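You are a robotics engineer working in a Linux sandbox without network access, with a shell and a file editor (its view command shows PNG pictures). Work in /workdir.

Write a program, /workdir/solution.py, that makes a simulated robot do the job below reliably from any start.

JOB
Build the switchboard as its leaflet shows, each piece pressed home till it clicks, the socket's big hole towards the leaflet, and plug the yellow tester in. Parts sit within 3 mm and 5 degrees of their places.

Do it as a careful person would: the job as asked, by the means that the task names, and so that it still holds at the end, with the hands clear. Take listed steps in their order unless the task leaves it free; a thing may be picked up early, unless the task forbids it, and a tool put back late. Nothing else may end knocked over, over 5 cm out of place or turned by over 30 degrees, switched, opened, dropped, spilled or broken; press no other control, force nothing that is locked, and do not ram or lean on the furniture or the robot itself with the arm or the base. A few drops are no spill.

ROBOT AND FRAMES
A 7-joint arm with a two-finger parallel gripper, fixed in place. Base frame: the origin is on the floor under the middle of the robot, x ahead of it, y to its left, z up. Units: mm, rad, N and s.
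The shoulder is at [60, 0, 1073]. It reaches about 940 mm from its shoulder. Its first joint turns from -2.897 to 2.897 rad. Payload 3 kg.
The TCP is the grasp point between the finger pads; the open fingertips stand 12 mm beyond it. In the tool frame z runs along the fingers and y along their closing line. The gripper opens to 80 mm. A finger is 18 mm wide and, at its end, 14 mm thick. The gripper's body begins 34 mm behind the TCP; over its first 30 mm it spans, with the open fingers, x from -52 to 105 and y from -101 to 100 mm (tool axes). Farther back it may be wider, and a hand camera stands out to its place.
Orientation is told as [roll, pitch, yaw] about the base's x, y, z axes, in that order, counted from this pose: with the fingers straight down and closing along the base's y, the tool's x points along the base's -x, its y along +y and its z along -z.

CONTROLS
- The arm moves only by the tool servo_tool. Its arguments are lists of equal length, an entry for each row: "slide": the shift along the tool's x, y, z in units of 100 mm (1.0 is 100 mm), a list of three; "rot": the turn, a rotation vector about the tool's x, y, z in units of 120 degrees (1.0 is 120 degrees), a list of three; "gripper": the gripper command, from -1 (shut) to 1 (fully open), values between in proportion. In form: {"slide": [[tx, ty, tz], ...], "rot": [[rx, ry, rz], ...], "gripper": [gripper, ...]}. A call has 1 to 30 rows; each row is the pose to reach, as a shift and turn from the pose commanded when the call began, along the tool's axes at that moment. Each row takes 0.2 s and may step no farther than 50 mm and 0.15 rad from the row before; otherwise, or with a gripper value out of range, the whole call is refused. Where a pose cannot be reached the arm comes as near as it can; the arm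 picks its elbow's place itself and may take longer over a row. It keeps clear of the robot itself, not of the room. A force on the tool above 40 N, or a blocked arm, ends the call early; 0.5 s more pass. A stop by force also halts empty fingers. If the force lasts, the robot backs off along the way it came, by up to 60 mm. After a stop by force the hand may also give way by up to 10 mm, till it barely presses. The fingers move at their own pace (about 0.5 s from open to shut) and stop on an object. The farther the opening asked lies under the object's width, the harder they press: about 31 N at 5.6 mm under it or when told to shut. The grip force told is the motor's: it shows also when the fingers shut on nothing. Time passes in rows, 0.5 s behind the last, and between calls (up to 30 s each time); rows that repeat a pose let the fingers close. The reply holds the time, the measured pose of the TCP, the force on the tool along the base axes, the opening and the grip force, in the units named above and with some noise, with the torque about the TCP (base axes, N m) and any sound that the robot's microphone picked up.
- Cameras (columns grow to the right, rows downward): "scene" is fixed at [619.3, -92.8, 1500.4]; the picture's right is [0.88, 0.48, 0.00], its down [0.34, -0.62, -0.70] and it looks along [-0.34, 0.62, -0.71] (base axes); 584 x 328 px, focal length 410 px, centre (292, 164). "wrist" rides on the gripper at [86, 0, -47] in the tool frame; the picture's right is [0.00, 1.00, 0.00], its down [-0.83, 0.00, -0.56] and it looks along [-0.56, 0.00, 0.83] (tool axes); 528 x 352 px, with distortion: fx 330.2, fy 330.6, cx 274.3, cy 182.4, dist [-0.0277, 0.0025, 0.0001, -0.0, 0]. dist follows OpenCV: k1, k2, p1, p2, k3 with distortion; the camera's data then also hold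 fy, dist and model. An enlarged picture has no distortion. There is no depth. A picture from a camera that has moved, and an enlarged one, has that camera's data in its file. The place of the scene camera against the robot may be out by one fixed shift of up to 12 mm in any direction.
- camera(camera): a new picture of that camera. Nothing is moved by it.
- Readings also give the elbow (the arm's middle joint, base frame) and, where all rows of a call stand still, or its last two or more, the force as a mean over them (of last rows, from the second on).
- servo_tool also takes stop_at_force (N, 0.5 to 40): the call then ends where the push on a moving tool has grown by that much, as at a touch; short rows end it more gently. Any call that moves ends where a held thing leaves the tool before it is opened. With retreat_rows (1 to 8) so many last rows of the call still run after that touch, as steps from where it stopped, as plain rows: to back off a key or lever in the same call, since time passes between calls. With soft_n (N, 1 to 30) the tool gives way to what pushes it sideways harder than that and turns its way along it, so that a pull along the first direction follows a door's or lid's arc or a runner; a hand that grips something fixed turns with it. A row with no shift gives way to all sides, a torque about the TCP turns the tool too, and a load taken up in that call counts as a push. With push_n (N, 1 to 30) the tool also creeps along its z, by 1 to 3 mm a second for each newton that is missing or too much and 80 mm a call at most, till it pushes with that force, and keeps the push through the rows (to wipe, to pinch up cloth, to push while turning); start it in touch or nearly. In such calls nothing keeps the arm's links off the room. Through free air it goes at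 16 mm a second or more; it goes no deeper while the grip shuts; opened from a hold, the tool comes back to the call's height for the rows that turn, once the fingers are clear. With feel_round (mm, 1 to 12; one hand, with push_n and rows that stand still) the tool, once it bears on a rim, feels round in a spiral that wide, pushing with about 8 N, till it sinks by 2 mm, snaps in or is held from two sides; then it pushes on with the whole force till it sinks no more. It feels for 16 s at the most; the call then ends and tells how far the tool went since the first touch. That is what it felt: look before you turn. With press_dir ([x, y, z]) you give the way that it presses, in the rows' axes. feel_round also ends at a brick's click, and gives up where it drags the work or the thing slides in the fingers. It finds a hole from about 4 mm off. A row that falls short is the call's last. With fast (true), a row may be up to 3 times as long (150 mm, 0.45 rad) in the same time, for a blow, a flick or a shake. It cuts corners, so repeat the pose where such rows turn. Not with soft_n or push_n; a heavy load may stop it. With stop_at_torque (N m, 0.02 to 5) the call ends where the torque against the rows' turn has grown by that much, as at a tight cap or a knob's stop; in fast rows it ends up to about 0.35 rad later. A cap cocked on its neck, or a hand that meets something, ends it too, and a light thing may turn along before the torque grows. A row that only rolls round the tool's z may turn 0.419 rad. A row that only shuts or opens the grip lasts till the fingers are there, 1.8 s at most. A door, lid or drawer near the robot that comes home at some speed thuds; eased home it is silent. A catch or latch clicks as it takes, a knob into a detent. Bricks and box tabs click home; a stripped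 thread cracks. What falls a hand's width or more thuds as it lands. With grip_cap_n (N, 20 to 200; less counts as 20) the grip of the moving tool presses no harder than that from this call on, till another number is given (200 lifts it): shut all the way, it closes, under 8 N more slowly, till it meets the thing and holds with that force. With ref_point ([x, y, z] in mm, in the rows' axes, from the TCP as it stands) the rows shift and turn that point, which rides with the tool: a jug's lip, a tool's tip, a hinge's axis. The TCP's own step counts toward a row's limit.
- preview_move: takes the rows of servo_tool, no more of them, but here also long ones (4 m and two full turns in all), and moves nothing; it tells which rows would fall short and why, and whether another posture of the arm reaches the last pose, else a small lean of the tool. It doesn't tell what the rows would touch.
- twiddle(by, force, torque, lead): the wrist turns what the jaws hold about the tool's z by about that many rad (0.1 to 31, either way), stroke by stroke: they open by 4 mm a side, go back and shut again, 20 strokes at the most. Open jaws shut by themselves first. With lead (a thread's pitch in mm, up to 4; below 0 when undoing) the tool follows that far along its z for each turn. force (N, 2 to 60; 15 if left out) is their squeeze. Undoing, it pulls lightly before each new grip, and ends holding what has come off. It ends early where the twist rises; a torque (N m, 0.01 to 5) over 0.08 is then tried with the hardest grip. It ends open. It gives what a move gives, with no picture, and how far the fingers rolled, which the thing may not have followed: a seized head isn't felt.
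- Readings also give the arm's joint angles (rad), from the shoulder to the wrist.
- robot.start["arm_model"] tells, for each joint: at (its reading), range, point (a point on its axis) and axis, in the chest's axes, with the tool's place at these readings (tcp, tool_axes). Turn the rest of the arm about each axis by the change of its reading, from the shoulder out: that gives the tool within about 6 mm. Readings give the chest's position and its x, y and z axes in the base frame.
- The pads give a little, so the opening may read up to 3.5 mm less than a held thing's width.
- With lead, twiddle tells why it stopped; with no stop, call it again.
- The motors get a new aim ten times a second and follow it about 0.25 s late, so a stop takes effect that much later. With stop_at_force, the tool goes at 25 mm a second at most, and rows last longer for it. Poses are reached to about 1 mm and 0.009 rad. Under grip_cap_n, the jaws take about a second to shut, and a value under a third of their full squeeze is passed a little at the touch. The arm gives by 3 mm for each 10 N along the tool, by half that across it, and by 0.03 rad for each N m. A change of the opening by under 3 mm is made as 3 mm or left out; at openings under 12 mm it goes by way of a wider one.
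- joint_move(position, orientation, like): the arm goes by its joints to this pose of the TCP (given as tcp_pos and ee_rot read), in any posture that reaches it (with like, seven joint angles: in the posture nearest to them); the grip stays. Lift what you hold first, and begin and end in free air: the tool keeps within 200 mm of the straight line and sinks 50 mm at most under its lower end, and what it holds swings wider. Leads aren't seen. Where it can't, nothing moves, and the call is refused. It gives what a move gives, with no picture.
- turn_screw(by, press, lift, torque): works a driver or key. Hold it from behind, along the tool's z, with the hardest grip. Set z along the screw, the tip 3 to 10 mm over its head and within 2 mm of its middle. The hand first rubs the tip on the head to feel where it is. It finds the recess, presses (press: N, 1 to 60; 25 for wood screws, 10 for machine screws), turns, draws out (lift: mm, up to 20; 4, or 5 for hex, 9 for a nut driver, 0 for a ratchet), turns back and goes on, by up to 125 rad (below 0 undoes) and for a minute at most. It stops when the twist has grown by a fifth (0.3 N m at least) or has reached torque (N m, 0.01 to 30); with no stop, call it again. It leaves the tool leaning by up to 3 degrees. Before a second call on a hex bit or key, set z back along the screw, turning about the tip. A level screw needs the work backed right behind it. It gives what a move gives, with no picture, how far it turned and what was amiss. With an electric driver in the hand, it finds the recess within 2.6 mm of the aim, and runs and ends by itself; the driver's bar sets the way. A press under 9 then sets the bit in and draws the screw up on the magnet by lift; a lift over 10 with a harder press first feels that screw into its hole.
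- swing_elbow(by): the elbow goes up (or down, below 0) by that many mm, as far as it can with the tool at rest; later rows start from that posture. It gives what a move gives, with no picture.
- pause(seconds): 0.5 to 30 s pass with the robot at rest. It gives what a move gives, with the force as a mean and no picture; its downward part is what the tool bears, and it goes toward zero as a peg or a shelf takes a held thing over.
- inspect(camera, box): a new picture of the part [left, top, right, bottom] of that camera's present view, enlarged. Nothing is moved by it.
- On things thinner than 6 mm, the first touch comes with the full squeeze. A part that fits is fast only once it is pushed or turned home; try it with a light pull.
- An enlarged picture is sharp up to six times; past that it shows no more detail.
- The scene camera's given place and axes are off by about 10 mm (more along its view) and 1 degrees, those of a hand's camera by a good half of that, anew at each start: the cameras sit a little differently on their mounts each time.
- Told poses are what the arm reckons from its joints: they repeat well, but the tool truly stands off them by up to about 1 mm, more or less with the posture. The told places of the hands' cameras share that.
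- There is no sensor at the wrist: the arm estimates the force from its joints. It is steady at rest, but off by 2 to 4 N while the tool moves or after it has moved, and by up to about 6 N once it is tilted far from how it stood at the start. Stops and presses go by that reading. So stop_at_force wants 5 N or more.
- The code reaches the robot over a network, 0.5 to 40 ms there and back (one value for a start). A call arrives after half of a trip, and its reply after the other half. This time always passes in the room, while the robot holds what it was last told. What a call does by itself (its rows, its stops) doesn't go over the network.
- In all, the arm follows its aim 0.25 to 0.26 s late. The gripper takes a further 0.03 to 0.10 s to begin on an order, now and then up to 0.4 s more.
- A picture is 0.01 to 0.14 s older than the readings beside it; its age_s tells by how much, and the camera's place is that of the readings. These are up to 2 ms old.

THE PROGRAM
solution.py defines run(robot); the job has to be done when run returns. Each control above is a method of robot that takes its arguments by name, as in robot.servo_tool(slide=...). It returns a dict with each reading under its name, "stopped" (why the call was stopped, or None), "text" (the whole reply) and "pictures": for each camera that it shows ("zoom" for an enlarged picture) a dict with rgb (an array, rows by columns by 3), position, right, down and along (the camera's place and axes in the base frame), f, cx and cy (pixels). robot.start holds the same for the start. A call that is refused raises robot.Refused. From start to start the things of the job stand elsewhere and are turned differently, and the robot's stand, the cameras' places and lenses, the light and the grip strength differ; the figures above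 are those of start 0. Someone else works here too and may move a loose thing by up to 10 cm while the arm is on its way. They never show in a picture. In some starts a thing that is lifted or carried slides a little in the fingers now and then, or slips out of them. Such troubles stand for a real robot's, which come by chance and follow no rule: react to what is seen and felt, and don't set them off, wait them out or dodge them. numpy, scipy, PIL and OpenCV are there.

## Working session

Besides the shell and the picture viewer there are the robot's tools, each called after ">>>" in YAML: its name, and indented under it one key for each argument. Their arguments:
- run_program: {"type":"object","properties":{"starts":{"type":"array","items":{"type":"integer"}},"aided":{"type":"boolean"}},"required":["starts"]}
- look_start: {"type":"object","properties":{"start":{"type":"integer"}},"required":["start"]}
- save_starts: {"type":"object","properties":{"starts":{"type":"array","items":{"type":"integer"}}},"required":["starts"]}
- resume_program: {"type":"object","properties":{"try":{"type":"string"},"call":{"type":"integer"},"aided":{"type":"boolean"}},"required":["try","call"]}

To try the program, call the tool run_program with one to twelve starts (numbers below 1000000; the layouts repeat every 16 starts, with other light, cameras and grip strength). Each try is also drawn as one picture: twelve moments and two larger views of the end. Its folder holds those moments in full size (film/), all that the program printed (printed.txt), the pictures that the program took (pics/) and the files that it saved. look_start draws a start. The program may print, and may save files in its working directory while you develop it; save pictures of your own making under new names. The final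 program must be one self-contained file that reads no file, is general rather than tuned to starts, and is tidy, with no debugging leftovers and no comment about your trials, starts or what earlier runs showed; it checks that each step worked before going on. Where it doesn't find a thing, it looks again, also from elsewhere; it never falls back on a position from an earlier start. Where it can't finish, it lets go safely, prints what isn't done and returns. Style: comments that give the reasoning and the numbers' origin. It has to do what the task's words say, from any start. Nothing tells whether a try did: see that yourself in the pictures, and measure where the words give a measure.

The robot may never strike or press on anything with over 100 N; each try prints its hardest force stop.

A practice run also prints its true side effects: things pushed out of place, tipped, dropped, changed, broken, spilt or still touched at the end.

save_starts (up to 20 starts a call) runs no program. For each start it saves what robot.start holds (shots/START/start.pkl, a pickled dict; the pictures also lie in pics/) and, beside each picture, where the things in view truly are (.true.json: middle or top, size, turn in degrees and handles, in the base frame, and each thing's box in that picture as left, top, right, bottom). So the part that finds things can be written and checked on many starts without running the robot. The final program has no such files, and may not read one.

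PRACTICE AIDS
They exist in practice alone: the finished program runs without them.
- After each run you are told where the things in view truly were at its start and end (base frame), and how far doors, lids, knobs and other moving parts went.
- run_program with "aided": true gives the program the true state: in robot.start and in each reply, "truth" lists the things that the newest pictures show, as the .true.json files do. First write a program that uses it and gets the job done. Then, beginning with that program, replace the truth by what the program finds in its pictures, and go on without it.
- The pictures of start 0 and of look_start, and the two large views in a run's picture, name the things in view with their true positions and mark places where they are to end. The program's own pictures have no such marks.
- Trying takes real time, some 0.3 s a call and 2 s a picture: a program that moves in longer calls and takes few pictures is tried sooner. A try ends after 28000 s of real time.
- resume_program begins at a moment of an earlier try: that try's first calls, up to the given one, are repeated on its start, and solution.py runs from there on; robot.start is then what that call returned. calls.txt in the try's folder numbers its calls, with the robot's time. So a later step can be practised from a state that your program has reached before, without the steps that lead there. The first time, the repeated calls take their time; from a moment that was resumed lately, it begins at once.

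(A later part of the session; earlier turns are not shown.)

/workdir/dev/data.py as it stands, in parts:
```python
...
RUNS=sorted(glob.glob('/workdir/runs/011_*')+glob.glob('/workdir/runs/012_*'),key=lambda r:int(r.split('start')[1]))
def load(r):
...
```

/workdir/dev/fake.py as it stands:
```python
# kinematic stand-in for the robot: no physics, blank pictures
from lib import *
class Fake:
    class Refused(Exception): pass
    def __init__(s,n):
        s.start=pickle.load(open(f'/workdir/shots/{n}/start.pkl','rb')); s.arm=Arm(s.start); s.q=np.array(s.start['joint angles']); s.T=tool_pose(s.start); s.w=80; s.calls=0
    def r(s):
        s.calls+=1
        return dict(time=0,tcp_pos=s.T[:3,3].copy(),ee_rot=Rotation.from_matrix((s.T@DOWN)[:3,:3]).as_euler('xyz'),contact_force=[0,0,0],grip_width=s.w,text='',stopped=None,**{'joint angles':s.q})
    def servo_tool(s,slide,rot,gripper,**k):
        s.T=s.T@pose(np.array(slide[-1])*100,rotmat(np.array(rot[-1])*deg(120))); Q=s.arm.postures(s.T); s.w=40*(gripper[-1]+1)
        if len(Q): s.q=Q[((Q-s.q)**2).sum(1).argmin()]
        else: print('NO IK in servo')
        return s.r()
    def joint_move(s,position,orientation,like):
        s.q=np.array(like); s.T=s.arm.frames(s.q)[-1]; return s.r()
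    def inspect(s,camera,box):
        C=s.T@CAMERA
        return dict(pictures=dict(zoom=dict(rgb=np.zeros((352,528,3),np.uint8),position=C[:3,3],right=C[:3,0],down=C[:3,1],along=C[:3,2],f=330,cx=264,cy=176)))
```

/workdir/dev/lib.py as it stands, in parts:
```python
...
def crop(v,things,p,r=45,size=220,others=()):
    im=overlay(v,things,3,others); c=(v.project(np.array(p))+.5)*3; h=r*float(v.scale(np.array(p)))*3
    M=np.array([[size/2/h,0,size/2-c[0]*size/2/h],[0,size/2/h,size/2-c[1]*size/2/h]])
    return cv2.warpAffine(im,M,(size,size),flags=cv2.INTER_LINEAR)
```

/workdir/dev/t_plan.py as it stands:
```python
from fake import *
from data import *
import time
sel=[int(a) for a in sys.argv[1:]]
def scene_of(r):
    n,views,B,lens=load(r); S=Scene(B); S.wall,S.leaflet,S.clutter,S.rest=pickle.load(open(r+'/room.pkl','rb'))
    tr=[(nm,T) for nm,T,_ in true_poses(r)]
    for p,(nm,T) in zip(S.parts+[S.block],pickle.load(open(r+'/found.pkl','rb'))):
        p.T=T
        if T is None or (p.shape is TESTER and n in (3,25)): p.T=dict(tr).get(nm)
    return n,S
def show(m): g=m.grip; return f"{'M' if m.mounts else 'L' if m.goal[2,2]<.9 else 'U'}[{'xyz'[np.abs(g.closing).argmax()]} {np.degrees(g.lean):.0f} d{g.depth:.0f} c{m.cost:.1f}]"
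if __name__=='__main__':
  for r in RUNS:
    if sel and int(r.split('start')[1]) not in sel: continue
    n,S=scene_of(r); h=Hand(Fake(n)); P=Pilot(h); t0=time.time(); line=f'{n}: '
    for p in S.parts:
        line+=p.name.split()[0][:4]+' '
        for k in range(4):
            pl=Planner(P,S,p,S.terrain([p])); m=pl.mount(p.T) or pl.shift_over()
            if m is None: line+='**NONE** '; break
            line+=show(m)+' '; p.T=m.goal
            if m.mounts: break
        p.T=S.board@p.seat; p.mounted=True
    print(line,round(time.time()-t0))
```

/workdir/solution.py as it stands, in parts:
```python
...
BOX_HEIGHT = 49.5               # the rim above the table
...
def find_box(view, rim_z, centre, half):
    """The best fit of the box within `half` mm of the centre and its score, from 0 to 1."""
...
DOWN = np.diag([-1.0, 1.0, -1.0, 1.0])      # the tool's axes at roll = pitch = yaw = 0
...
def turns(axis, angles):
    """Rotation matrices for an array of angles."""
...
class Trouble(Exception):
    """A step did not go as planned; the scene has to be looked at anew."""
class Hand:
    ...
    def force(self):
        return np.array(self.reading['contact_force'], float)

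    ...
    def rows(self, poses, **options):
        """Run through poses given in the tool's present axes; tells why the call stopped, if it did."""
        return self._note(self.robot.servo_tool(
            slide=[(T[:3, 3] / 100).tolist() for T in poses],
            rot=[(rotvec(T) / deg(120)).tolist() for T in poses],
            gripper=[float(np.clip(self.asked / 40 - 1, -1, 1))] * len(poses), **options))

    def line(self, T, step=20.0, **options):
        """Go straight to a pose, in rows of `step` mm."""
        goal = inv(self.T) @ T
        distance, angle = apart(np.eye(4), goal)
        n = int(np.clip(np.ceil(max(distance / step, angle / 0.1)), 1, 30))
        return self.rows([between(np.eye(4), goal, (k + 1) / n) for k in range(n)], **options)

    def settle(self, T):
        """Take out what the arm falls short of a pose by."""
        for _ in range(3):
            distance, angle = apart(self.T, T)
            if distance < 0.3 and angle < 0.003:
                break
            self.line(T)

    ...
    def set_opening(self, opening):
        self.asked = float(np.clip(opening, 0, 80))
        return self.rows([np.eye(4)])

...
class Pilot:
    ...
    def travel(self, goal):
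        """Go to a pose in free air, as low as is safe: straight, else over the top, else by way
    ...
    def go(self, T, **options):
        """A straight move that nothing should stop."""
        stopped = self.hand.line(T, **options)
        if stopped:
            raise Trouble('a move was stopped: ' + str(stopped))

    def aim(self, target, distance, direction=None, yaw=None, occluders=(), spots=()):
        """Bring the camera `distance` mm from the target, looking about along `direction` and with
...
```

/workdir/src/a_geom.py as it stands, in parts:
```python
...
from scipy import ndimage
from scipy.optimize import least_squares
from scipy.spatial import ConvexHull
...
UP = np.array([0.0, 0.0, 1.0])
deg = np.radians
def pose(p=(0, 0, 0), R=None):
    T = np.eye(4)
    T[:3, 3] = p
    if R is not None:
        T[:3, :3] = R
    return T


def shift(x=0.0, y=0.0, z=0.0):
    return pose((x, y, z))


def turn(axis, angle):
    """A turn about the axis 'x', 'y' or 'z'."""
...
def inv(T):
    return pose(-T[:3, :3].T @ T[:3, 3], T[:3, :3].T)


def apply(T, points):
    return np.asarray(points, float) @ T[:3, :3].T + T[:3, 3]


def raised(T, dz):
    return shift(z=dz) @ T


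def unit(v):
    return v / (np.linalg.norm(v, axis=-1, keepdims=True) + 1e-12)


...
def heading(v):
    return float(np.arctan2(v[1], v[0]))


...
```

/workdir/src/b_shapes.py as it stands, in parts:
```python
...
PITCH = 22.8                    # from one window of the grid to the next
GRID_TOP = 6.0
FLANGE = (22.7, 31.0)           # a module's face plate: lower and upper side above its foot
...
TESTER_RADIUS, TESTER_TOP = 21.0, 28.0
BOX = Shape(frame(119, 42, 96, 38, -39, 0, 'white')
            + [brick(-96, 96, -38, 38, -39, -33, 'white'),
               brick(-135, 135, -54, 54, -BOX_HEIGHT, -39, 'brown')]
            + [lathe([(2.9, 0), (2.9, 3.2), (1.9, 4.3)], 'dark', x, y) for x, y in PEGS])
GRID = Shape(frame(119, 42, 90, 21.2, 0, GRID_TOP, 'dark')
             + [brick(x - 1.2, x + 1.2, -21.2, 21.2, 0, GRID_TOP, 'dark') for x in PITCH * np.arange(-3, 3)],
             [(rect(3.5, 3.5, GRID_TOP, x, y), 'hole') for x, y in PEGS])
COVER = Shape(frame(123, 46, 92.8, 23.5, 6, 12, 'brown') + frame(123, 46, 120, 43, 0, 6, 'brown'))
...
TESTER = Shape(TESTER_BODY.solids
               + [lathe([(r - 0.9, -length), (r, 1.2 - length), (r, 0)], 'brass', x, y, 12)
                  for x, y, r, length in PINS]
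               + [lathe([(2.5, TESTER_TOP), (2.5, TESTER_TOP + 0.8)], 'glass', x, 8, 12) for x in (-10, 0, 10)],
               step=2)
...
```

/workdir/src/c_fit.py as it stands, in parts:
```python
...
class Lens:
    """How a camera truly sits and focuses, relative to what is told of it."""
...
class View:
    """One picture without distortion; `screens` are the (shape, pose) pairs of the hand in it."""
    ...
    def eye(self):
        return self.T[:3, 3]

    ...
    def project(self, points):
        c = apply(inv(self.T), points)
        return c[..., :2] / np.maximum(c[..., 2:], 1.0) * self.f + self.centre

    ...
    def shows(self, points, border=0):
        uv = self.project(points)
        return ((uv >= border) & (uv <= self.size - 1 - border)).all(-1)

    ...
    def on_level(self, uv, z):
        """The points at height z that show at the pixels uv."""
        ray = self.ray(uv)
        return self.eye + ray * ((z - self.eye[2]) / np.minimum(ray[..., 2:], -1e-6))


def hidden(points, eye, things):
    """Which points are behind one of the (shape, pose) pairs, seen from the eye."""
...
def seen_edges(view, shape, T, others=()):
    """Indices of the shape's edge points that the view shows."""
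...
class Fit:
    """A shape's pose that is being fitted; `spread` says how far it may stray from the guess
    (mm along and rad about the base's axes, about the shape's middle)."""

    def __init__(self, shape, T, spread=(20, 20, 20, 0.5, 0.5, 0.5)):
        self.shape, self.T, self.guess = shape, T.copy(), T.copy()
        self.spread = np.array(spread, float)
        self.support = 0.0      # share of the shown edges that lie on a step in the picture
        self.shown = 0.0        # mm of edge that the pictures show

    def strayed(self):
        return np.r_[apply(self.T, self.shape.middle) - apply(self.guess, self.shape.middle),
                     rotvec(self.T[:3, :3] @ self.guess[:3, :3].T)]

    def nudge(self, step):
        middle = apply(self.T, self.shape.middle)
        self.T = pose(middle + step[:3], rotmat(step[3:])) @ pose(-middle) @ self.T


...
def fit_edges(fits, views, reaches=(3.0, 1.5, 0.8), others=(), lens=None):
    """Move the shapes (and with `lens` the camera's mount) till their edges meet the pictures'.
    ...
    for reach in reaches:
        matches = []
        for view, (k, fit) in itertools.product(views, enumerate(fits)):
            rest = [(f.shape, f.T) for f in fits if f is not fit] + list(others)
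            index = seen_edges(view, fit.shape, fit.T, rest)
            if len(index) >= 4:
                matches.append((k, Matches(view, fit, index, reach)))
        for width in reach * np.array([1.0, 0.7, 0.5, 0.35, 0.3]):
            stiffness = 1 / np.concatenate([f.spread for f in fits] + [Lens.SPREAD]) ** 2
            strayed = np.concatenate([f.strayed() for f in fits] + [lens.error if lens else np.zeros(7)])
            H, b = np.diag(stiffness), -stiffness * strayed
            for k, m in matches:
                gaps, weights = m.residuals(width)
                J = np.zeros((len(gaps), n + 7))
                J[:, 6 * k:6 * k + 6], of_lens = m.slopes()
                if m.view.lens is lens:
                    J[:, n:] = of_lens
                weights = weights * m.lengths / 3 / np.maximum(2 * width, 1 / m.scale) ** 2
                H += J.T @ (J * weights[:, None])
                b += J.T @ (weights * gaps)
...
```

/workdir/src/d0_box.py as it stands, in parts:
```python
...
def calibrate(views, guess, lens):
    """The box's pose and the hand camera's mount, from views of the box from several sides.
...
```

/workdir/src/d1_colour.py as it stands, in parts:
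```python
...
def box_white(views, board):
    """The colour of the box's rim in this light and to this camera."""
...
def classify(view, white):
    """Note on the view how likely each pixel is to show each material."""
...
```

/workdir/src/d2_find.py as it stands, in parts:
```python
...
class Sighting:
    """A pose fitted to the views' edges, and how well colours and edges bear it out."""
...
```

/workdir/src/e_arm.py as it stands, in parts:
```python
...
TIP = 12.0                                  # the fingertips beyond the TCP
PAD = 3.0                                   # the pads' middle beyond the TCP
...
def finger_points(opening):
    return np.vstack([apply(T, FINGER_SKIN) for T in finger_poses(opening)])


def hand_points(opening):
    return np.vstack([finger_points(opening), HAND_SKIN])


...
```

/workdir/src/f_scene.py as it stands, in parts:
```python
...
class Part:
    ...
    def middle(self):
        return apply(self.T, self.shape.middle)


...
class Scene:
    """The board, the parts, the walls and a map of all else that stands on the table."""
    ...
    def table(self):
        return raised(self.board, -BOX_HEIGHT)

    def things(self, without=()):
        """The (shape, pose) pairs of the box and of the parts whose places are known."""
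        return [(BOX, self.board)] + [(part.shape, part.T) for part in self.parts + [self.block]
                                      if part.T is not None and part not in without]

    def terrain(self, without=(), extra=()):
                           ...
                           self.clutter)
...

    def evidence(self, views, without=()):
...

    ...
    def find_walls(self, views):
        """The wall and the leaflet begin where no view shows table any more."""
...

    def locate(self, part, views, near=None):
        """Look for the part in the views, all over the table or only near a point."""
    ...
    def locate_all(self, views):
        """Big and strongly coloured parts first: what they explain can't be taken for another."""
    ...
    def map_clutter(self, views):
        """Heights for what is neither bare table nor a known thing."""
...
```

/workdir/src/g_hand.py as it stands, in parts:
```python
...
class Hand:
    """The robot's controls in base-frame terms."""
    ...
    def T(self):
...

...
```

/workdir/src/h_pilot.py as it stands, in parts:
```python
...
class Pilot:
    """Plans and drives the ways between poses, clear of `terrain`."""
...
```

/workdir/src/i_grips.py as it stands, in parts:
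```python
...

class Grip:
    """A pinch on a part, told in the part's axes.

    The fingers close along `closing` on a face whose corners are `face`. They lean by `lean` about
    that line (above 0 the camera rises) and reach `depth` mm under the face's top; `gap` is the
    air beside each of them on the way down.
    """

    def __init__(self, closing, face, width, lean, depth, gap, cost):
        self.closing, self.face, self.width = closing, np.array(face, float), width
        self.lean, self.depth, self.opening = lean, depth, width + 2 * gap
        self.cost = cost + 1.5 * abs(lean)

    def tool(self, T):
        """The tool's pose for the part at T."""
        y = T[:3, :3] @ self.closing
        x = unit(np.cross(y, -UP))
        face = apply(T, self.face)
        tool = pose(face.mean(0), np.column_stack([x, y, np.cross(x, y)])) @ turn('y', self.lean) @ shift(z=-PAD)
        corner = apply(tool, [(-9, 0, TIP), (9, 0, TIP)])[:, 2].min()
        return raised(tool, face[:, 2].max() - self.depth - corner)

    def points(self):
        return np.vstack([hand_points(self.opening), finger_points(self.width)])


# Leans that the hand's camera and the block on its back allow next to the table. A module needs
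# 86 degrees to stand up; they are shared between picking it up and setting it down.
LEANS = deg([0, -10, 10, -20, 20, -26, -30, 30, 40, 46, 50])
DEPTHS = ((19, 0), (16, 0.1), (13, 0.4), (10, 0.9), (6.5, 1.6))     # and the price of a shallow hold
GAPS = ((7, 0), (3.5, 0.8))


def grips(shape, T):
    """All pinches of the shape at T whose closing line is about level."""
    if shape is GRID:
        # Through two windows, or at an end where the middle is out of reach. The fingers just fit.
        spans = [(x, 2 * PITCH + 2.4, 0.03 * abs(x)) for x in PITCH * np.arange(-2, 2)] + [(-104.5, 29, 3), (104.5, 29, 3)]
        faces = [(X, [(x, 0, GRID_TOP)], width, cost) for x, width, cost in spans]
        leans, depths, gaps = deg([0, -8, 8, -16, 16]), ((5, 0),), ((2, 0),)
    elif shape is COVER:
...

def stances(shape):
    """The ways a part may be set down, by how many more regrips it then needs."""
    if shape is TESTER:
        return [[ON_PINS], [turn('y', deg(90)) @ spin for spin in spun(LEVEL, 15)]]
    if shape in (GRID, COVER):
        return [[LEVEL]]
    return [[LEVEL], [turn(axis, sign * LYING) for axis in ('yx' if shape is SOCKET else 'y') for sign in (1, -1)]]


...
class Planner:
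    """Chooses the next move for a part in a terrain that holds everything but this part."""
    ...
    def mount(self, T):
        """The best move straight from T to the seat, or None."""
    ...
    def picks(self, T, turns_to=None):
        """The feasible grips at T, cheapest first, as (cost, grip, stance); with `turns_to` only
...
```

```bash
cd /workdir/dev; export OMP_NUM_THREADS=1 OPENBLAS_NUM_THREADS=1; cat > /tmp/t1.py <<'E'
import sys; sys.path.insert(0,'/workdir/dev')
from t_plan import *
ims=[]
for n0,k in ((1,9),(2,3),(2,9),(7,7),(31,1),(5,3),(28,6),(4,2)):
    r=[r for r in RUNS if r.endswith('start%d'%n0)][0]
    n,S=scene_of(r); _,views,B,lens=load(r); p=S.parts[k]
    vs=sorted([v for v in views if v.shows(p.middle,20) and not hidden(p.middle[None]+[0,0,8],v.eye,[(BOX,B)]+v.screens)[0]],key=lambda v:-abs(unit(v.eye-p.middle)[2]))
    ims.append(crop(vs[0],[(p.shape,p.T)],p.middle,80,380))
    L=inv(S.table)@p.T
    print(n,p.name,apply(L,p.shape.middle).round(0),'z',L[:3,2].round(2),'y',L[:3,1].round(2),'reach',np.linalg.norm((p.middle-[60,0,0])[:2]).round())
cv2.imwrite('/tmp/a.png',np.vstack([np.hstack(ims[:4]),np.hstack(ims[4:])])[...,::-1])
E
python /tmp/t1.py
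```

```text
1 tester [ 78. -83.  21.] z [-0.91  0.41 -0.  ] y [-0.34 -0.75  0.57] reach 528.0
2 bell button [-69.  78.  10.] z [-0.42 -0.91  0.08] y [-0.91  0.42 -0.  ] reach 769.0
2 tester [59. 79. 21.] z [-0.97 -0.22 -0.  ] y [ 0.2  -0.88  0.42] reach 745.0
7 socket [ 25. 129.  15.] z [-0.   -0.01  1.  ] y [0.02 1.   0.01] reach 787.0
31 first light switch [-95. 120.  10.] z [ 0.93 -0.36  0.1 ] y [0.36 0.93 0.01] reach 845.0
5 bell button [-74.  94.  10.] z [0.99 0.11 0.09] y [-0.11  0.99 -0.  ] reach 849.0
28 power switch [-142.  126.   10.] z [-0.55 -0.83  0.09] y [ 0.84 -0.55 -0.  ] reach 831.0
4 second light switch [-90. 117.  11.] z [-0.68  0.72  0.15] y [ 0.73  0.69 -0.01] reach 781.0
```

View /tmp/a.png

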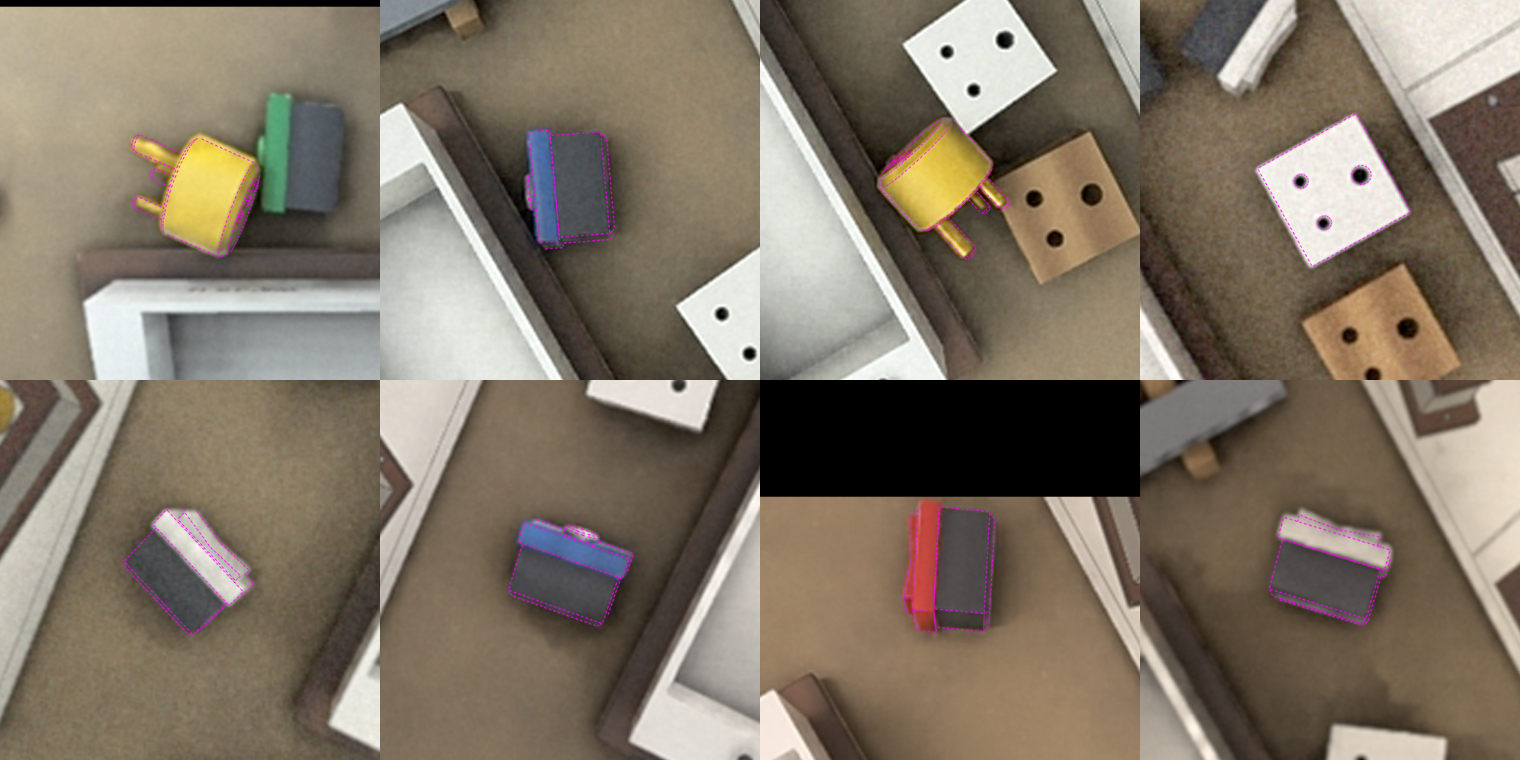

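```bash
cd /workdir; python - <<'E'
p='src/i_grips.py'; s=open(p).read()
a=s.index('class Grip:'); b=s.index('def stances(')
s=s[:a]+'''class Grip:
    """A pinch on a part, told in the part's axes.

    The fingers close along `closing` on two faces `width` apart, whose mean has the corners `face`.
    They lean by `lean` about that line (above 0 the camera rises) and are askew to it by `roll`.
    They reach `depth` mm under the faces' top; `gap` is the air beside each on the way down.
    """

    def __init__(self, closing, face, width, lean, roll, depth, gap, cost):
        self.closing, self.face, self.width = closing, np.array(face, float), width
        self.lean, self.roll, self.depth = lean, roll, depth
        self.opening = width + 2 * gap + 20 * abs(roll)
        self.cost = cost + 1.5 * abs(lean) + 10 * abs(roll)

    def tool(self, T):
        """The tool's pose for the part at T."""
        y = T[:3, :3] @ self.closing
        x = unit(np.cross(y, -UP))
        face = apply(T, self.face)
        tool = (pose(face.mean(0), np.column_stack([x, y, np.cross(x, y)]))
                @ turn('x', self.roll) @ turn('y', self.lean) @ shift(z=-PAD))
        corner = apply(tool, [(-9, 0, TIP), (9, 0, TIP)])[:, 2].min() + self.width / 2 * abs(self.roll)
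        return tool @ turn('y', -self.lean) @ shift(z=corner - face[:, 2].max() + self.depth) @ turn('y', self.lean)

    def points(self):
        return np.vstack([hand_points(self.opening), finger_points(self.width)])


# Leans that the hand's camera and the block on its back allow next to the table. A module needs
# 86 degrees to stand up; they are shared between picking it up and setting it down.
LEANS = deg([0, -7, 7, -14, 14, -20, 20, -26, -30, 30, 40, 46, 50])
ROLLS = deg([0, -11, 11])
DEPTHS = ((19, 0), (16, 0.1), (13, 0.4), (10, 0.9), (6.5, 1.6))     # and the price of a shallow hold
GAPS = ((7, 0), (3.5, 0.8))


def grips(shape, T):
    """All pinches of the shape at T whose closing line is about level."""
    leans, rolls, depths, gaps, steepest = LEANS, ROLLS, DEPTHS, GAPS, 0.37
    if shape is GRID:
        # Through two windows, or at an end where the middle is out of reach. The fingers just fit.
        spans = [(x, 2 * PITCH + 2.4, 0.03 * abs(x)) for x in PITCH * np.arange(-2, 2)] + [(-104.5, 29, 3), (104.5, 29, 3)]
        faces = [(X, [(x, 0, GRID_TOP)], width, cost) for x, width, cost in spans]
        leans, rolls, depths, gaps = LEANS[:5], [0], ((5, 0),), ((2, 0),)
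    elif shape is COVER:
        # By one rail, and only just deep enough: the inner finger will hang over the modules.
        faces = [(Y, [(x, y, 12)], 22.5, 0.04 * abs(x)) for x in (0, -25, 25, -50, 50) for y in (-34.75, 34.75)]
        leans, rolls, depths = LEANS[:5], [0], ((5.5, 0),)
    elif shape is TESTER:
        level = np.cross(T[2, :3], Z)
        first = heading(level) if np.linalg.norm(level) > 0.1 else 0.0
        faces = [(turn('z', first + a)[:3, 0], [(0, 0, 6), (0, 0, 25)], 2 * TESTER_RADIUS, 0)
                 for a in deg(np.arange(0, 180, 12))]
        rolls, steepest = [0], 0.6
        if abs(T[2, 2]) < 0.5:      # lying, it is widest at the height of its axis
            depths = ((10, 0), (6.5, 0.9))
    else:
        half = shape.high[0]
        faces = [(Y, [(x, 0, z) for x in (-half, half) for z in FLANGE], 45, 0)]
        faces += [(X, [(0, y + shove, z) for y in (-22.5, 22.5) for z in FLANGE], 2 * half, 0.2 + abs(shove) / 20)
                  for shove in ((0, -10, 10) if abs(T[2, 1]) < 0.5 else (0,))]
        if abs(T[2, 2]) < 0.5:
            faces += [(Y, [(x, 0, 11) for x in (1.4 - half, half - 1.4)], 41.6, 1)]
        # Between foot and face a finger lies on the button, so that is the last resort.
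        faces += [(Z, [(x, 0, shape.middle[2]) for x in (1.4 - half, half - 1.4)], min(shape.high[2], 34.2), 5)]
    return [Grip(sign * closing, face, width, lean, roll, depth, gap, cost + shallow + tight + 4 * abs(T[2, :3] @ closing))
            for closing, face, width, cost in faces if abs(T[2, :3] @ closing) < steepest
            for sign, lean, roll, (depth, shallow), (gap, tight) in itertools.product((1, -1), leans, rolls, depths, gaps)]


'''+s[b:]
open(p,'w').write(s)
E
cd dev; export OMP_NUM_THREADS=1 OPENBLAS_NUM_THREADS=1; cat > /tmp/t1.py <<'E'
import sys; sys.path.insert(0,'/workdir/dev')
from t_plan import *
for r in RUNS:
    if sel and int(r.split('start')[1]) not in sel: continue
    n,S=scene_of(r); h=Hand(Fake(n)); P=Pilot(h); line=f'{n}: '
    done=[(p.shape,S.board@p.seat) for p in S.parts[:9]]
    for p in S.parts:
        res=[];gs=[]
        for t in (S.terrain(S.parts,done if p.shape is not GRID else ()),S.terrain(S.parts),S.terrain([p])):
            pk=Planner(P,S,p,t).picks(p.T); res.append(pk[0][0] if pk else np.inf); gs.append(pk[0][1] if pk else None)
        g=gs[1]
        if max(res)>3.5: line+=f"{p.name.split()[0]} {np.round(res,1)} "+(f"({'xyz'[np.abs(g.closing).argmax()]}{g.width:.0f} l{np.degrees(g.lean):.0f} r{np.degrees(g.roll):.0f} d{g.depth:.0f}) " if g else '')
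    print(line,flush=True)
E
time (python /tmp/t1.py 0 1 2 3 4 5 6 7 > /tmp/o1 & python /tmp/t1.py 24 25 26 27 28 29 30 31 >/tmp/o2; wait); cat /tmp/o1 /tmp/o2
```

```text
0: 
1: bell [4.4 3.8 3.8] (y42 l14 r0 d6) pilot [6.  4.5 7.1] (y45 l-7 r11 d6) tester [inf inf inf] 
2: bell [inf 3.7 3.7] (y42 l7 r0 d10) tester [inf inf inf] 
3: first [3.6 0.7 0.7] (y45 l0 r0 d13) circuit [6. 3. 3.] (y45 l20 r0 d6) 
4: second [5.7 4.5 4.5] (y45 l0 r11 d10) bell [7.1 7.1 7.1] (z34 l-20 r0 d10) 
5: bell [inf 8.5 8.5] (z34 l-26 r0 d6) socket [3.  1.  6.8] (y45 l-14 r0 d19) 
6: first [1.5 0.7 5.4] (x22 l14 r0 d19) bell [0.9 0.7 7.5] (x22 l-7 r0 d19) circuit [0.  0.  3.7] (y45 l0 r0 d19) 
7: first [8.1 6.6 7.1] (z34 l14 r0 d13) circuit [4.  1.4 1.4] (y45 l-7 r0 d13) socket [4.8 4.8 4.8] (x45 l-7 r11 d6) 
24: grid [3.5 3.5 3.5] (x29 l-7 r0 d5) bell [inf 1.8 1.8] (x22 l-26 r0 d19) pilot [0.  0.  5.4] (y45 l0 r0 d19) power [8.  5.8 5.8] (y42 l14 r11 d6) 
25: first [6.2 5.9 5.9] (z34 l0 r0 d13) pilot [3.8 0.7 0.7] (y45 l0 r0 d13) 
26: bell [inf 7.9 7.9] (z34 l30 r0 d10) socket [1.3 1.3 7. ] (x45 l20 r0 d16) 
27: second [2.4 2.1 7.5] (y45 l40 r0 d19) 
28: power [inf 6.8 6.8] (y45 l-30 r0 d6) 
29: bell [7.3 5.9 inf] (z34 l0 r0 d13) 
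30: first [7.1 6.7 6.7] (z34 l7 r0 d13) bell [ 7.5  6.7 10. ] (z34 l-7 r0 d13) power [0.8 0.6 4.7] (y45 l20 r0 d19) 
31: first [inf inf inf] pilot [7.2 7.1 7.1] (z34 l-20 r0 d13) power [3.8 1.2 1.2] (y45 l0 r0 d13) 
real	0m38.541s
user	1m14.348s
sys	0m0.629s
```

```bash
cd /workdir; python - <<'E'
p='src/c_fit.py'; s=open(p).read()
s=s.replace('''    (mm along and rad about the base's axes, about the shape's middle)."""

    def __init__(self, shape, T, spread=(20, 20, 20, 0.5, 0.5, 0.5)):
        self.shape, self.T, self.guess = shape, T.copy(), T.copy()
        self.spread = np.array(spread, float)
''','''    (mm along and rad about the axes, about the shape's middle)."""

    def __init__(self, shape, T, spread, axes=np.eye(3)):
        self.shape, self.T, self.guess = shape, T.copy(), T.copy()
        axes = block_diag(axes, axes)
        self.stiffness = axes / np.square(spread) @ axes.T
''')
s=s.replace('''            stiffness = 1 / np.concatenate([f.spread for f in fits] + [Lens.SPREAD]) ** 2
            strayed = np.concatenate([f.strayed() for f in fits] + [lens.error if lens else np.zeros(7)])
            H, b = np.diag(stiffness), -stiffness * strayed
''','''            H = block_diag(*[f.stiffness for f in fits], np.diag(Lens.SPREAD ** -2))
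            b = -H @ np.concatenate([f.strayed() for f in fits] + [lens.error if lens else np.zeros(7)])
''')
open(p,'w').write(s)
p='src/a_geom.py'; s=open(p).read()
s=s.replace("from scipy.optimize","from scipy.linalg import block_diag\nfrom scipy.optimize")
open(p,'w').write(s)
p='src/i_grips.py'; s=open(p).read()
s=s.replace('''    def points(self):
        return np.vstack([hand_points(self.opening)''','''    def hover(self, T, height=45.0):
        """The pose from which the fingers come down along the faces."""
        y = T[:3, :3] @ self.closing
        return pose(height * unit(UP - y[2] * y)) @ self.tool(T)

    def points(self):
        return np.vstack([hand_points(self.opening)''')
s=s.replace("depths = ((10, 0), (6.5, 0.9))","depths = ((10, 0), (6.5, 0.6), (3.5, 1.6))")
open(p,'w').write(s)
E
cat > src/j_look.py <<'E'


# ======================================================================
# Looking
# ======================================================================
class Surveyor:
    """Takes the pictures that build the scene and keep it up to date."""
    FIRST_RIM = 720 + BOX_HEIGHT        # a table of standard height; only the first guess
    # Target in the table's frame, distance, slant and its side, yaw of the hand (degrees from the
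    # board's y). The box views differ enough in all three to tell the camera's mount.
    BOX_VIEWS = (((0, 0, BOX_HEIGHT), 240, 36, -80, -80), ((0, 0, BOX_HEIGHT), 220, 0, 0, 0),
                 ((0, 0, BOX_HEIGHT), 240, 36, 80, 80))
    TABLE_VIEWS = (((-110, 80, 0), 340, 12, 70, 90), ((-130, -190, 0), 380, 12, 20, 0),
                   ((190, -190, 0), 380, 12, -20, 0), ((200, 50, 0), 340, 12, -70, -90), ((0, 90, 0), 320, 0, 0, -130))

    def __init__(self, hand, pilot):
        self.hand, self.pilot, self.scene = hand, pilot, None

    def picture(self, points=None, border=10.0):
        return classify(self.hand.picture(points, border), self.scene.white)

    def _aim(self, target, distance, slant, side, yaw):
        table = self.scene.table
        direction = table @ turn('z', deg(side)) @ turn('x', deg(slant))
        self.pilot.aim(apply(table, target), distance, -direction[:3, 2], heading(table[:3, 1]) + deg(yaw))

    def _spot_box(self):
        """The box's rough pose. If the arm hides it, the hand draws in and turns between looks."""
        hand, pictures = self.hand, self.hand.robot.start['pictures']
        for yaw in deg([0, 50, -100, -50, 0]):
            views = [View(picture, Lens()) for picture in pictures.values()]
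            T, score = max((find_box(view, self.FIRST_RIM, view.on_level(view.centre, self.FIRST_RIM), 450)
                            for view in views), key=lambda found: found[1])
            if score > 0.3:
                return T
            out = (hand.T[:3, 3] - hand.arm.shoulder) * [1, 1, 0]
            self.pilot.go(pose(360 * unit(out) - out) @ hand.T)
            self.pilot.go(hand.T @ turn('z', yaw))
            pictures = {name: hand.robot.camera(camera=name)['pictures'][name] for name in ('scene', 'wrist')}
        raise Trouble('the box is not to be seen')

    def first_look(self):
        """Find the box, calibrate the hand camera on it, and map the table."""
        hand, pilot = self.hand, self.pilot
        self.scene = scene = Scene(self._spot_box())
        pilot.terrain = scene.terrain()
        # The hand may start next to a wall, so it comes in front of the box before it turns.
        box = scene.board[:3, 3]
        pilot.go(pose(box - 220 * unit((box - hand.arm.shoulder) * [1, 1, 0]) + 230 * UP, hand.T[:3, :3]), step=40)
        self._aim((0, 0, BOX_HEIGHT), 300, 24, 0, 0)
        views = [hand.picture()]
        T, score = find_box(views[0], box[2], box, 250)
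        if score > 0.3:
            scene.board = T
        for view in self.BOX_VIEWS:
            self._aim(*view)
            views.append(hand.picture(apply(scene.board, BOX.corners)))
        for view in self.TABLE_VIEWS:
            self._aim(*view)
            views.append(hand.picture())
        fit = calibrate(views, scene.board, hand.lens)
        if fit.support < 0.3:
            raise Trouble('the box does not look as expected')
        scene.board, scene.white = fit.T, box_white(views, fit.T)
        views = [classify(view, scene.white) for view in views]
        scene.find_walls(views)
        self._map(views)

    def survey(self):
        """Map the table anew."""
        self.pilot.terrain = self.scene.terrain()
        views = []
        for view in self.BOX_VIEWS[1:2] + self.TABLE_VIEWS:
            self._aim(*view)
            views.append(self.picture())
        self._map(views)

    def _map(self, views):
        self.scene.locate_all(views)
        self.scene.map_clutter(views)
        self.pilot.terrain = self.scene.terrain()

    def examine(self, part):
        """Find the part's exact pose from two sides, close up."""
        scene, views, middle = self.scene, [], part.middle
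        self.pilot.terrain = scene.terrain()
        corners = apply(part.T, part.shape.corners)
        for side in (-1, 1):
            direction = unit(0.45 * side * scene.board[:3, 0] + 0.15 * scene.board[:3, 1] - UP)
            self.pilot.aim(middle, 140 + part.shape.radius, direction, None, scene.things([part]), corners)
            views.append(self.picture(corners, 25))
        sighting = scene.locate(part, views, middle)
        if sighting is None:
            raise Trouble(f'the {part.name} is not where it was')
        part.T = sighting.T

    def confirm(self, part):
        """Refine the part's pose from where the hand is."""
        view = self.picture(apply(part.T, part.shape.corners), 15)
        sighting = Sighting(part.shape, part.T, self.scene.evidence([view], [part]), (4, 4, 1, 0.04, 0.04, 0.15))
        if not sighting.sound:
            raise Trouble(f'the {part.name} is not where it was')
        part.T = sighting.T
E
cat > dev/tail.py <<'E'


import pickle, time, traceback
LOG=[]; SHOTS=[]
np.set_printoptions(precision=2,suppress=True,linewidth=170)
def _overlay(v,things,others=()):
    im=np.ascontiguousarray((255*np.clip(v.rgb/max(np.percentile(v.rgb,99.5),1),0,1)**0.75).astype(np.uint8))
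    for s,T in things:
        i=seen_edges(v,s,T,[t for t in things if t[1] is not T]+list(others))
        h=s.tangents[i]*s.lengths[i,None]*0.2
        for a,b in zip(v.project(apply(T,s.points[i]-h)),v.project(apply(T,s.points[i]+h))):
            cv2.line(im,tuple((a*16).astype(int).tolist()),tuple((b*16).astype(int).tolist()),(255,0,255),1,cv2.LINE_AA,4)
    return im
def shot(tag,things):
    v=LOG[-1]['view']; im=_overlay(v,things)
    cv2.putText(im,tag,(4,14),0,0.5,(255,255,0),1,cv2.LINE_AA); cv2.imwrite('ov_%03d.jpg'%(len(LOG)-1),im[...,::-1]); LOG[-1]['things']=[(NAMES[s],T) for s,T in things]; LOG[-1]['tag']=tag
NAMES={v:k for k,v in list(globals().items()) if isinstance(v,Shape)}
_pic=Hand.picture
def _picture(self,*a,**k):
    v=_pic(self,*a,**k); LOG.append(dict(view=v,T=self.T,opening=self.opening,q=self.q,lens=self.lens.error.copy(),call=CALLS[0])); return v
Hand.picture=_picture
CALLS=[0]
class Spy:
    def __init__(s,r): s.r=r; s.start=r.start; s.Refused=r.Refused
    def __getattr__(s,n):
        f=getattr(s.r,n)
        def g(**k):
            CALLS[0]+=1; return f(**k)
        return g
def dump():
    out=[]
    for e in LOG:
        v=e['view']; d={k:x for k,x in e.items() if k!='view'}
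        d['pic']=dict(rgb=v.rgb,position=v.told[:3,3],right=v.told[:3,0],down=v.told[:3,1],along=v.told[:3,2],f=v.told_f,cx=v.centre[0]+.5,cy=v.centre[1]+.5); out.append(d)
    pickle.dump(out,open('log.pkl','wb'))
def state(h,S):
    return dict(call=CALLS[0],lens=h.lens.error.copy(),asked=h.asked,scene={k:(v.astype(np.int16) if k=='clutter' else v) for k,v in S.__dict__.items() if k not in('parts','block')},parts=[{k:v for k,v in p.__dict__.items() if k not in ('shape',)} for p in S.parts+[S.block]])
def restore(h,st):
    S=Scene(st['scene']['board']); S.__dict__.update(st['scene']); S.clutter=S.clutter.astype(np.float32); h.lens.error=st['lens'].copy(); h.asked=st['asked']
    for p,d in zip(S.parts+[S.block],st['parts']): p.__dict__.update(d)
    return S
E
cat > dev/exp1.py <<'E'

def rd(h,tag): print(CALLS[0],tag,'z %.1f'%h.T[2,3],'F',h.force,'w %.1f'%h.opening,h.reading['finger_force'],h.reading['stopped'],[l for l in h.reading['text'].split('\n') if 'sound' in l.lower() or 'click' in l or 'felt' in l])
def run(robot):
    robot=Spy(robot); h=Hand(robot); P=Pilot(h); V=Surveyor(h,P)
    try:
        V.first_look(); S=V.scene
        pickle.dump(state(h,S),open('state0.pkl','wb')); print('calls',CALLS)
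        p=S.parts[0]
        m=Planner(P,S,p,S.terrain([p])).mount(p.T); g=m.grip
        h.set_opening(g.opening); P.travel(g.hover(p.T)); T0=p.T
        V.confirm(p); shot('hover',[(p.shape,p.T)]); print('moved',(inv(T0)@p.T)[:3,3])
        h.settle(g.hover(p.T,15)); rd(h,'above')
        h.line(g.tool(p.T),step=2,stop_at_force=8); rd(h,'down'); print('short',(h.T-g.tool(p.T))[:3,3])
        h.set_opening(g.width-10); rd(h,'shut')
        hold=inv(h.T)@p.T
        h.line(raised(h.T,40),step=8); rd(h,'lifted')
        P.terrain=S.terrain([p]); P.load=apply(hold,p.shape.points)
        P.travel(raised(m.goal,12)@inv(hold)); h.settle(raised(m.goal,12)@inv(hold))
        v=V.picture()
        f=Fit(p.shape,h.T@hold,(3,1.5,3,.02,.05,.02),h.T[:3,:3]); b=Fit(BOX,S.board,(1.5,1.5,1,.003,.003,.01))
        fit_edges([f,b],[v],(3,1.5,.8)); shot('mount',[(f.shape,f.T),(BOX,b.T)]); print(f.strayed(),f.support,b.strayed(),b.support)
        hold=inv(h.T)@f.T
        h.settle(raised(b.T,8)@inv(hold)); goal=b.T@inv(hold)
        h.line(raised(goal,-2),step=1,stop_at_force=8); rd(h,'touch'); print('short',(h.T-goal)[:3,3])
        h.rows([np.eye(4)]*10,push_n=30,soft_n=3); rd(h,'push'); print('short',(h.T-goal)[:3,3]); print(h.reading['text'])
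        h.rows([shift(z=-h.force[2]*0.3)]); rd(h,'ease')
        h.set_opening(g.opening); rd(h,'open')
        h.line(raised(h.T,60)); p.T=S.board@p.seat; p.mounted=True; P.load=np.zeros((0,3))
        V.confirm(p); shot('done',[(p.shape,p.T)]); print((inv(S.board)@p.T)[:3,3]); p.T=S.board@p.seat
        pickle.dump(state(h,S),open('state1.pkl','wb')); print('calls',CALLS)
        # drag trials
        for p in (S.parts[9],S.parts[4]):
            P.terrain=S.terrain(); h.set_opening(0)
            top=np.r_[p.middle[:2],apply(p.T,p.shape.corners)[:,2].max()+TIP]
            T=pose(top)@turn('z',heading(S.board[:3,1]))@DOWN
            P.travel(raised(T,45)); V.confirm(p); shot('before',[(p.shape,p.T)]); m0=p.middle
            T[:2,3]=m0[:2]; h.settle(raised(T,6)); h.line(raised(T,-4),step=1,stop_at_force=5); rd(h,'touch')
            d=inv(h.T)[:3,:3]@(-S.board[:3,1])
            h.rows([pose(d*k*2) for k in range(1,11)],push_n=6); rd(h,'drag')
            h.line(raised(h.T,45)); v=V.picture(); s=S.locate(p,[v],m0); p.T=s.T; shot('after',[(p.shape,p.T)]); print(p.name,'dragged',inv(S.board)[:3,:3]@(p.middle-m0))
    except Exception: traceback.print_exc(file=__import__('sys').stdout)
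    finally: dump()
E
cat src/*.py dev/tail.py dev/exp1.py > solution.py
```

```text
(no output)
```

>>> run_program:
  starts: [30]
  aided: true

```text
start 30: the program ran to its end; ended at 104 s after 77 calls; force stops 0; side effects: none; picture: runs/013_start30/film.png
truly, at the start (base frame, mm): module grid middle [593.0, 418.0, 737.0], turned 4.0 degrees; light switch middle [587.0, 129.0, 731.0], turned 116.0 degrees; light switch middle [759.0, 378.0, 737.0], turned -90.0 degrees; bell button middle [752.0, 241.0, 731.0], turned -67.0 degrees; circuit breaker middle [443.0, 175.0, 731.0], turned 161.0 degrees; pilot lamp module middle [567.0, 241.0, 731.0], turned 31.0 degrees; power switch middle [816.0, 240.0, 731.0], turned -7.0 degrees; three-pin module middle [781.0, 172.0, 735.0], turned 176.0 degrees; cover plate middle [662.0, -56.0, 729.0], turned 2.0 degrees; socket tester middle [503.0, 92.0, 741.0], turned -19.0 degrees; plate rest middle [670.0, -25.0, 723.0], turned -90.0 degrees; valve body middle [611.0, -220.0, 740.0], turned -90.0 degrees; diaphragm middle [715.0, -185.0, 728.0], turned -90.0 degrees; pin block middle [785.0, 105.0, 731.0], turned -90.0 degrees; plunger guide middle [785.0, -185.0, 746.0], turned -90.0 degrees; diaphragm middle [715.0, -245.0, 728.0], turned -90.0 degrees
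truly, at the end (base frame, mm): module grid middle [670.0, 195.0, 773.0], turned -90.0 degrees; light switch middle [587.0, 129.0, 731.0], turned 116.0 degrees; light switch middle [759.0, 378.0, 737.0], turned -90.0 degrees; bell button middle [752.0, 241.0, 731.0], turned -67.0 degrees; circuit breaker middle [430.0, 176.0, 731.0], turned 161.0 degrees; pilot lamp module middle [567.0, 241.0, 731.0], turned 31.0 degrees; power switch middle [816.0, 240.0, 731.0], turned -7.0 degrees; three-pin module middle [781.0, 172.0, 735.0], turned 176.0 degrees; cover plate middle [662.0, -56.0, 729.0], turned 2.0 degrees; socket tester middle [495.0, 89.0, 742.0], turned -19.0 degrees; plate rest middle [593.0, 418.0, 727.0], turned -86.0 degrees; plate rest middle [670.0, -25.0, 723.0], turned -90.0 degrees; pin block middle [785.0, 105.0, 731.0], turned -90.0 degrees; valve body middle [611.0, -220.0, 740.0], turned -90.0 degrees
calls [28]
moved [0.74 0.58 0.25]
37 above z 761.6 F [1.3 1.4 1.1] w 52.1 0.0 None []
38 down z 745.5 F [1.3 0.4 2.5] w 52.1 0.2 None []
short [-0.41 -0.42 -0.69]
39 shut z 745.3 F [0.8 0.1 2.5] w 47.2 30.5 None []
40 lifted z 786.3 F [ 3.  -0.8  0. ] w 47.2 30.3 None []
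[-0.87  1.07 -0.25 -0.   -0.    0.  ] 0.8023227720262697 [ 1.37  0.1  -0.63 -0.    0.    0.  ] 0.6119307013318255
52 touch z 782.7 F [ 0.2 -0.8  2.5] w 47.2 30.2 stopped in row 11: the force on the tool changed by as much as was asked; the commanded pose now lies on the row's line, as far along as the tool got []
short [-0.47  0.83  1.64]
53 push z 781.3 F [-0.7 -0.9 29.5] w 47.2 30.5 None []
short [-0.97  0.43  0.24]
time: 77.4
tcp_pos: [670.4, 194.4, 781.3]
ee_rot: [0.009, -0.011, 0.0]
contact_force: [-0.7, -0.9, 29.5]
mean force: [-3.34, -0.75, 25.32]
wrist_torque: [-0.09, 0.07, 0.29]
grip_width: 47.2
finger_force: 30.5
joint angles: [0.318, 0.709, -0.009, 1.841, 0.019, 0.579, 0.293]
elbow: [314.9, 83.1, 1258.8]
joints allow a turn about the tool's z of: [2.269, -4.538]
chest position: [-0.5, -0.1, 1073.1]
chest axes: [[1.0, 0.0, 0.0007], [0.0, 1.0, 0.0002], [-0.0007, -0.0002, 1.0]]
heard: snap
54 ease z 781.3 F [ 6.8  1.6 11.6] w 47.2 30.2 None []
55 open z 781.2 F [1.6 0.8 1.1] w 52.3 0.1 None []
[-0.61  0.66  0.05]
calls [57]
64 touch z 774.4 F [ 2.2 -0.2  2.1] w 0.0 24.6 stopped in row 10: the force on the tool changed by as much as was asked; the commanded pose now lies on the row's line, as far along as the tool got []
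65 drag z 774.6 F [ 3.5 -0.1  6. ] w 0.0 24.4 None []
tester dragged [ 2.84 -9.18  1.43]
74 touch z 754.7 F [ 0.9 -0.7  2.4] w 0.0 24.5 stopped in row 11: the force on the tool changed by as much as was asked; the commanded pose now lies on the row's line, as far along as the tool got []
75 drag z 754.1 F [ 5.8 -1.1  7.6] w 0.0 24.6 None []
circuit breaker dragged [ -1.32 -11.7   -1.52]
```

```bash
cd /workdir; cat dev/mont.py; ls runs/013_start30; cat > dev/ov.py <<'E'
import sys,glob,cv2,numpy as np
fs=sorted(glob.glob(sys.argv[1]+'/ov_*.jpg')); a=sys.argv[2:]
cols=4; w=440
if a and a[0].startswith('c'): cols=int(a[0][1:]); w=min(528,1760//cols); a=a[1:]
if a: fs=[f for f in fs if any((int(x.split('-')[0])<=int(f[-7:-4])<=int(x.split('-')[-1])) for x in a)]
ims=[cv2.putText(cv2.resize(cv2.imread(f),(w,w*2//3),interpolation=cv2.INTER_AREA),f[-7:-4],(w-36,14),0,0.5,(0,255,255),1) for f in fs]
while len(ims)%cols: ims.append(np.zeros_like(ims[0]))
cv2.imwrite('/tmp/a.png',np.vstack([np.hstack(ims[k:k+cols]) for k in range(0,len(ims),cols)]))
E
python dev/ov.py runs/013_start30 c3; sed -n 28,58p runs/013_start30/calls.txt | cut -c1-150
```

```text
import pickle,sys,numpy as np,cv2
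def mont(ims,out,cols=3,w=528,h=352,tags=None,gain=True):
    rows=(len(ims)+cols-1)//cols
    W=np.zeros((rows*h,cols*w,3),np.uint8)
    for j,im in enumerate(ims):
        s=min(w/im.shape[1],h/im.shape[0])
        if abs(s-1)>0.02: im=cv2.resize(im,None,fx=s,fy=s,interpolation=cv2.INTER_AREA if s<1 else cv2.INTER_CUBIC)
        im=np.ascontiguousarray(im[:h,:w])
        if gain: im=(255*np.clip(im/max(np.percentile(im,99.5),1),0,1)**0.75).astype(np.uint8)
        if tags: cv2.putText(im,str(tags[j]),(3,12),0,0.45,(255,255,0),1)
        W[(j//cols)*h:(j//cols)*h+im.shape[0],(j%cols)*w:(j%cols)*w+im.shape[1]]=im
    cv2.imwrite(out,W[:,:,::-1])
if __name__=='__main__':
    L=pickle.load(open(sys.argv[1],'rb')); a,b=int(sys.argv[2]),int(sys.argv[3])
    mont([l['pic']['rgb'] for l in L[a:b]],sys.argv[4] if len(sys.argv)>4 else 'pics/a.png',tags=[f"{a+i} {l['tag']}" for i,l in enumerate(L[a:b])])
calls.txt
film
film.png
log.pkl
ov_009.jpg
ov_010.jpg
ov_011.jpg
ov_012.jpg
ov_013.jpg
ov_014.jpg
ov_015.jpg
pics
printed.txt
solution.py
state0.pkl
state1.pkl
28 30.9 s inspect
29 49.2 s servo_tool
30 50.8 s joint_move
31 52.4 s joint_move
32 53.9 s joint_move
33 55.5 s joint_move
34 55.5 s inspect
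35 56.5 s servo_tool
36 57.2 s servo_tool
37 58.0 s servo_tool
38 60.1 s servo_tool
39 61.0 s servo_tool
40 62.7 s servo_tool
41 63.5 s servo_tool
42 65.0 s joint_move
43 66.6 s joint_move
44 67.3 s servo_tool
45 68.0 s servo_tool
46 68.8 s servo_tool
47 69.5 s servo_tool
48 69.5 s inspect
49 70.3 s servo_tool
50 71.2 s servo_tool
51 71.9 s servo_tool
52 74.9 s servo_tool
53 77.4 s servo_tool
54 78.1 s servo_tool
55 79.5 s servo_tool
56 80.8 s servo_tool
57 80.8 s inspect
58 82.0 s servo_tool
```

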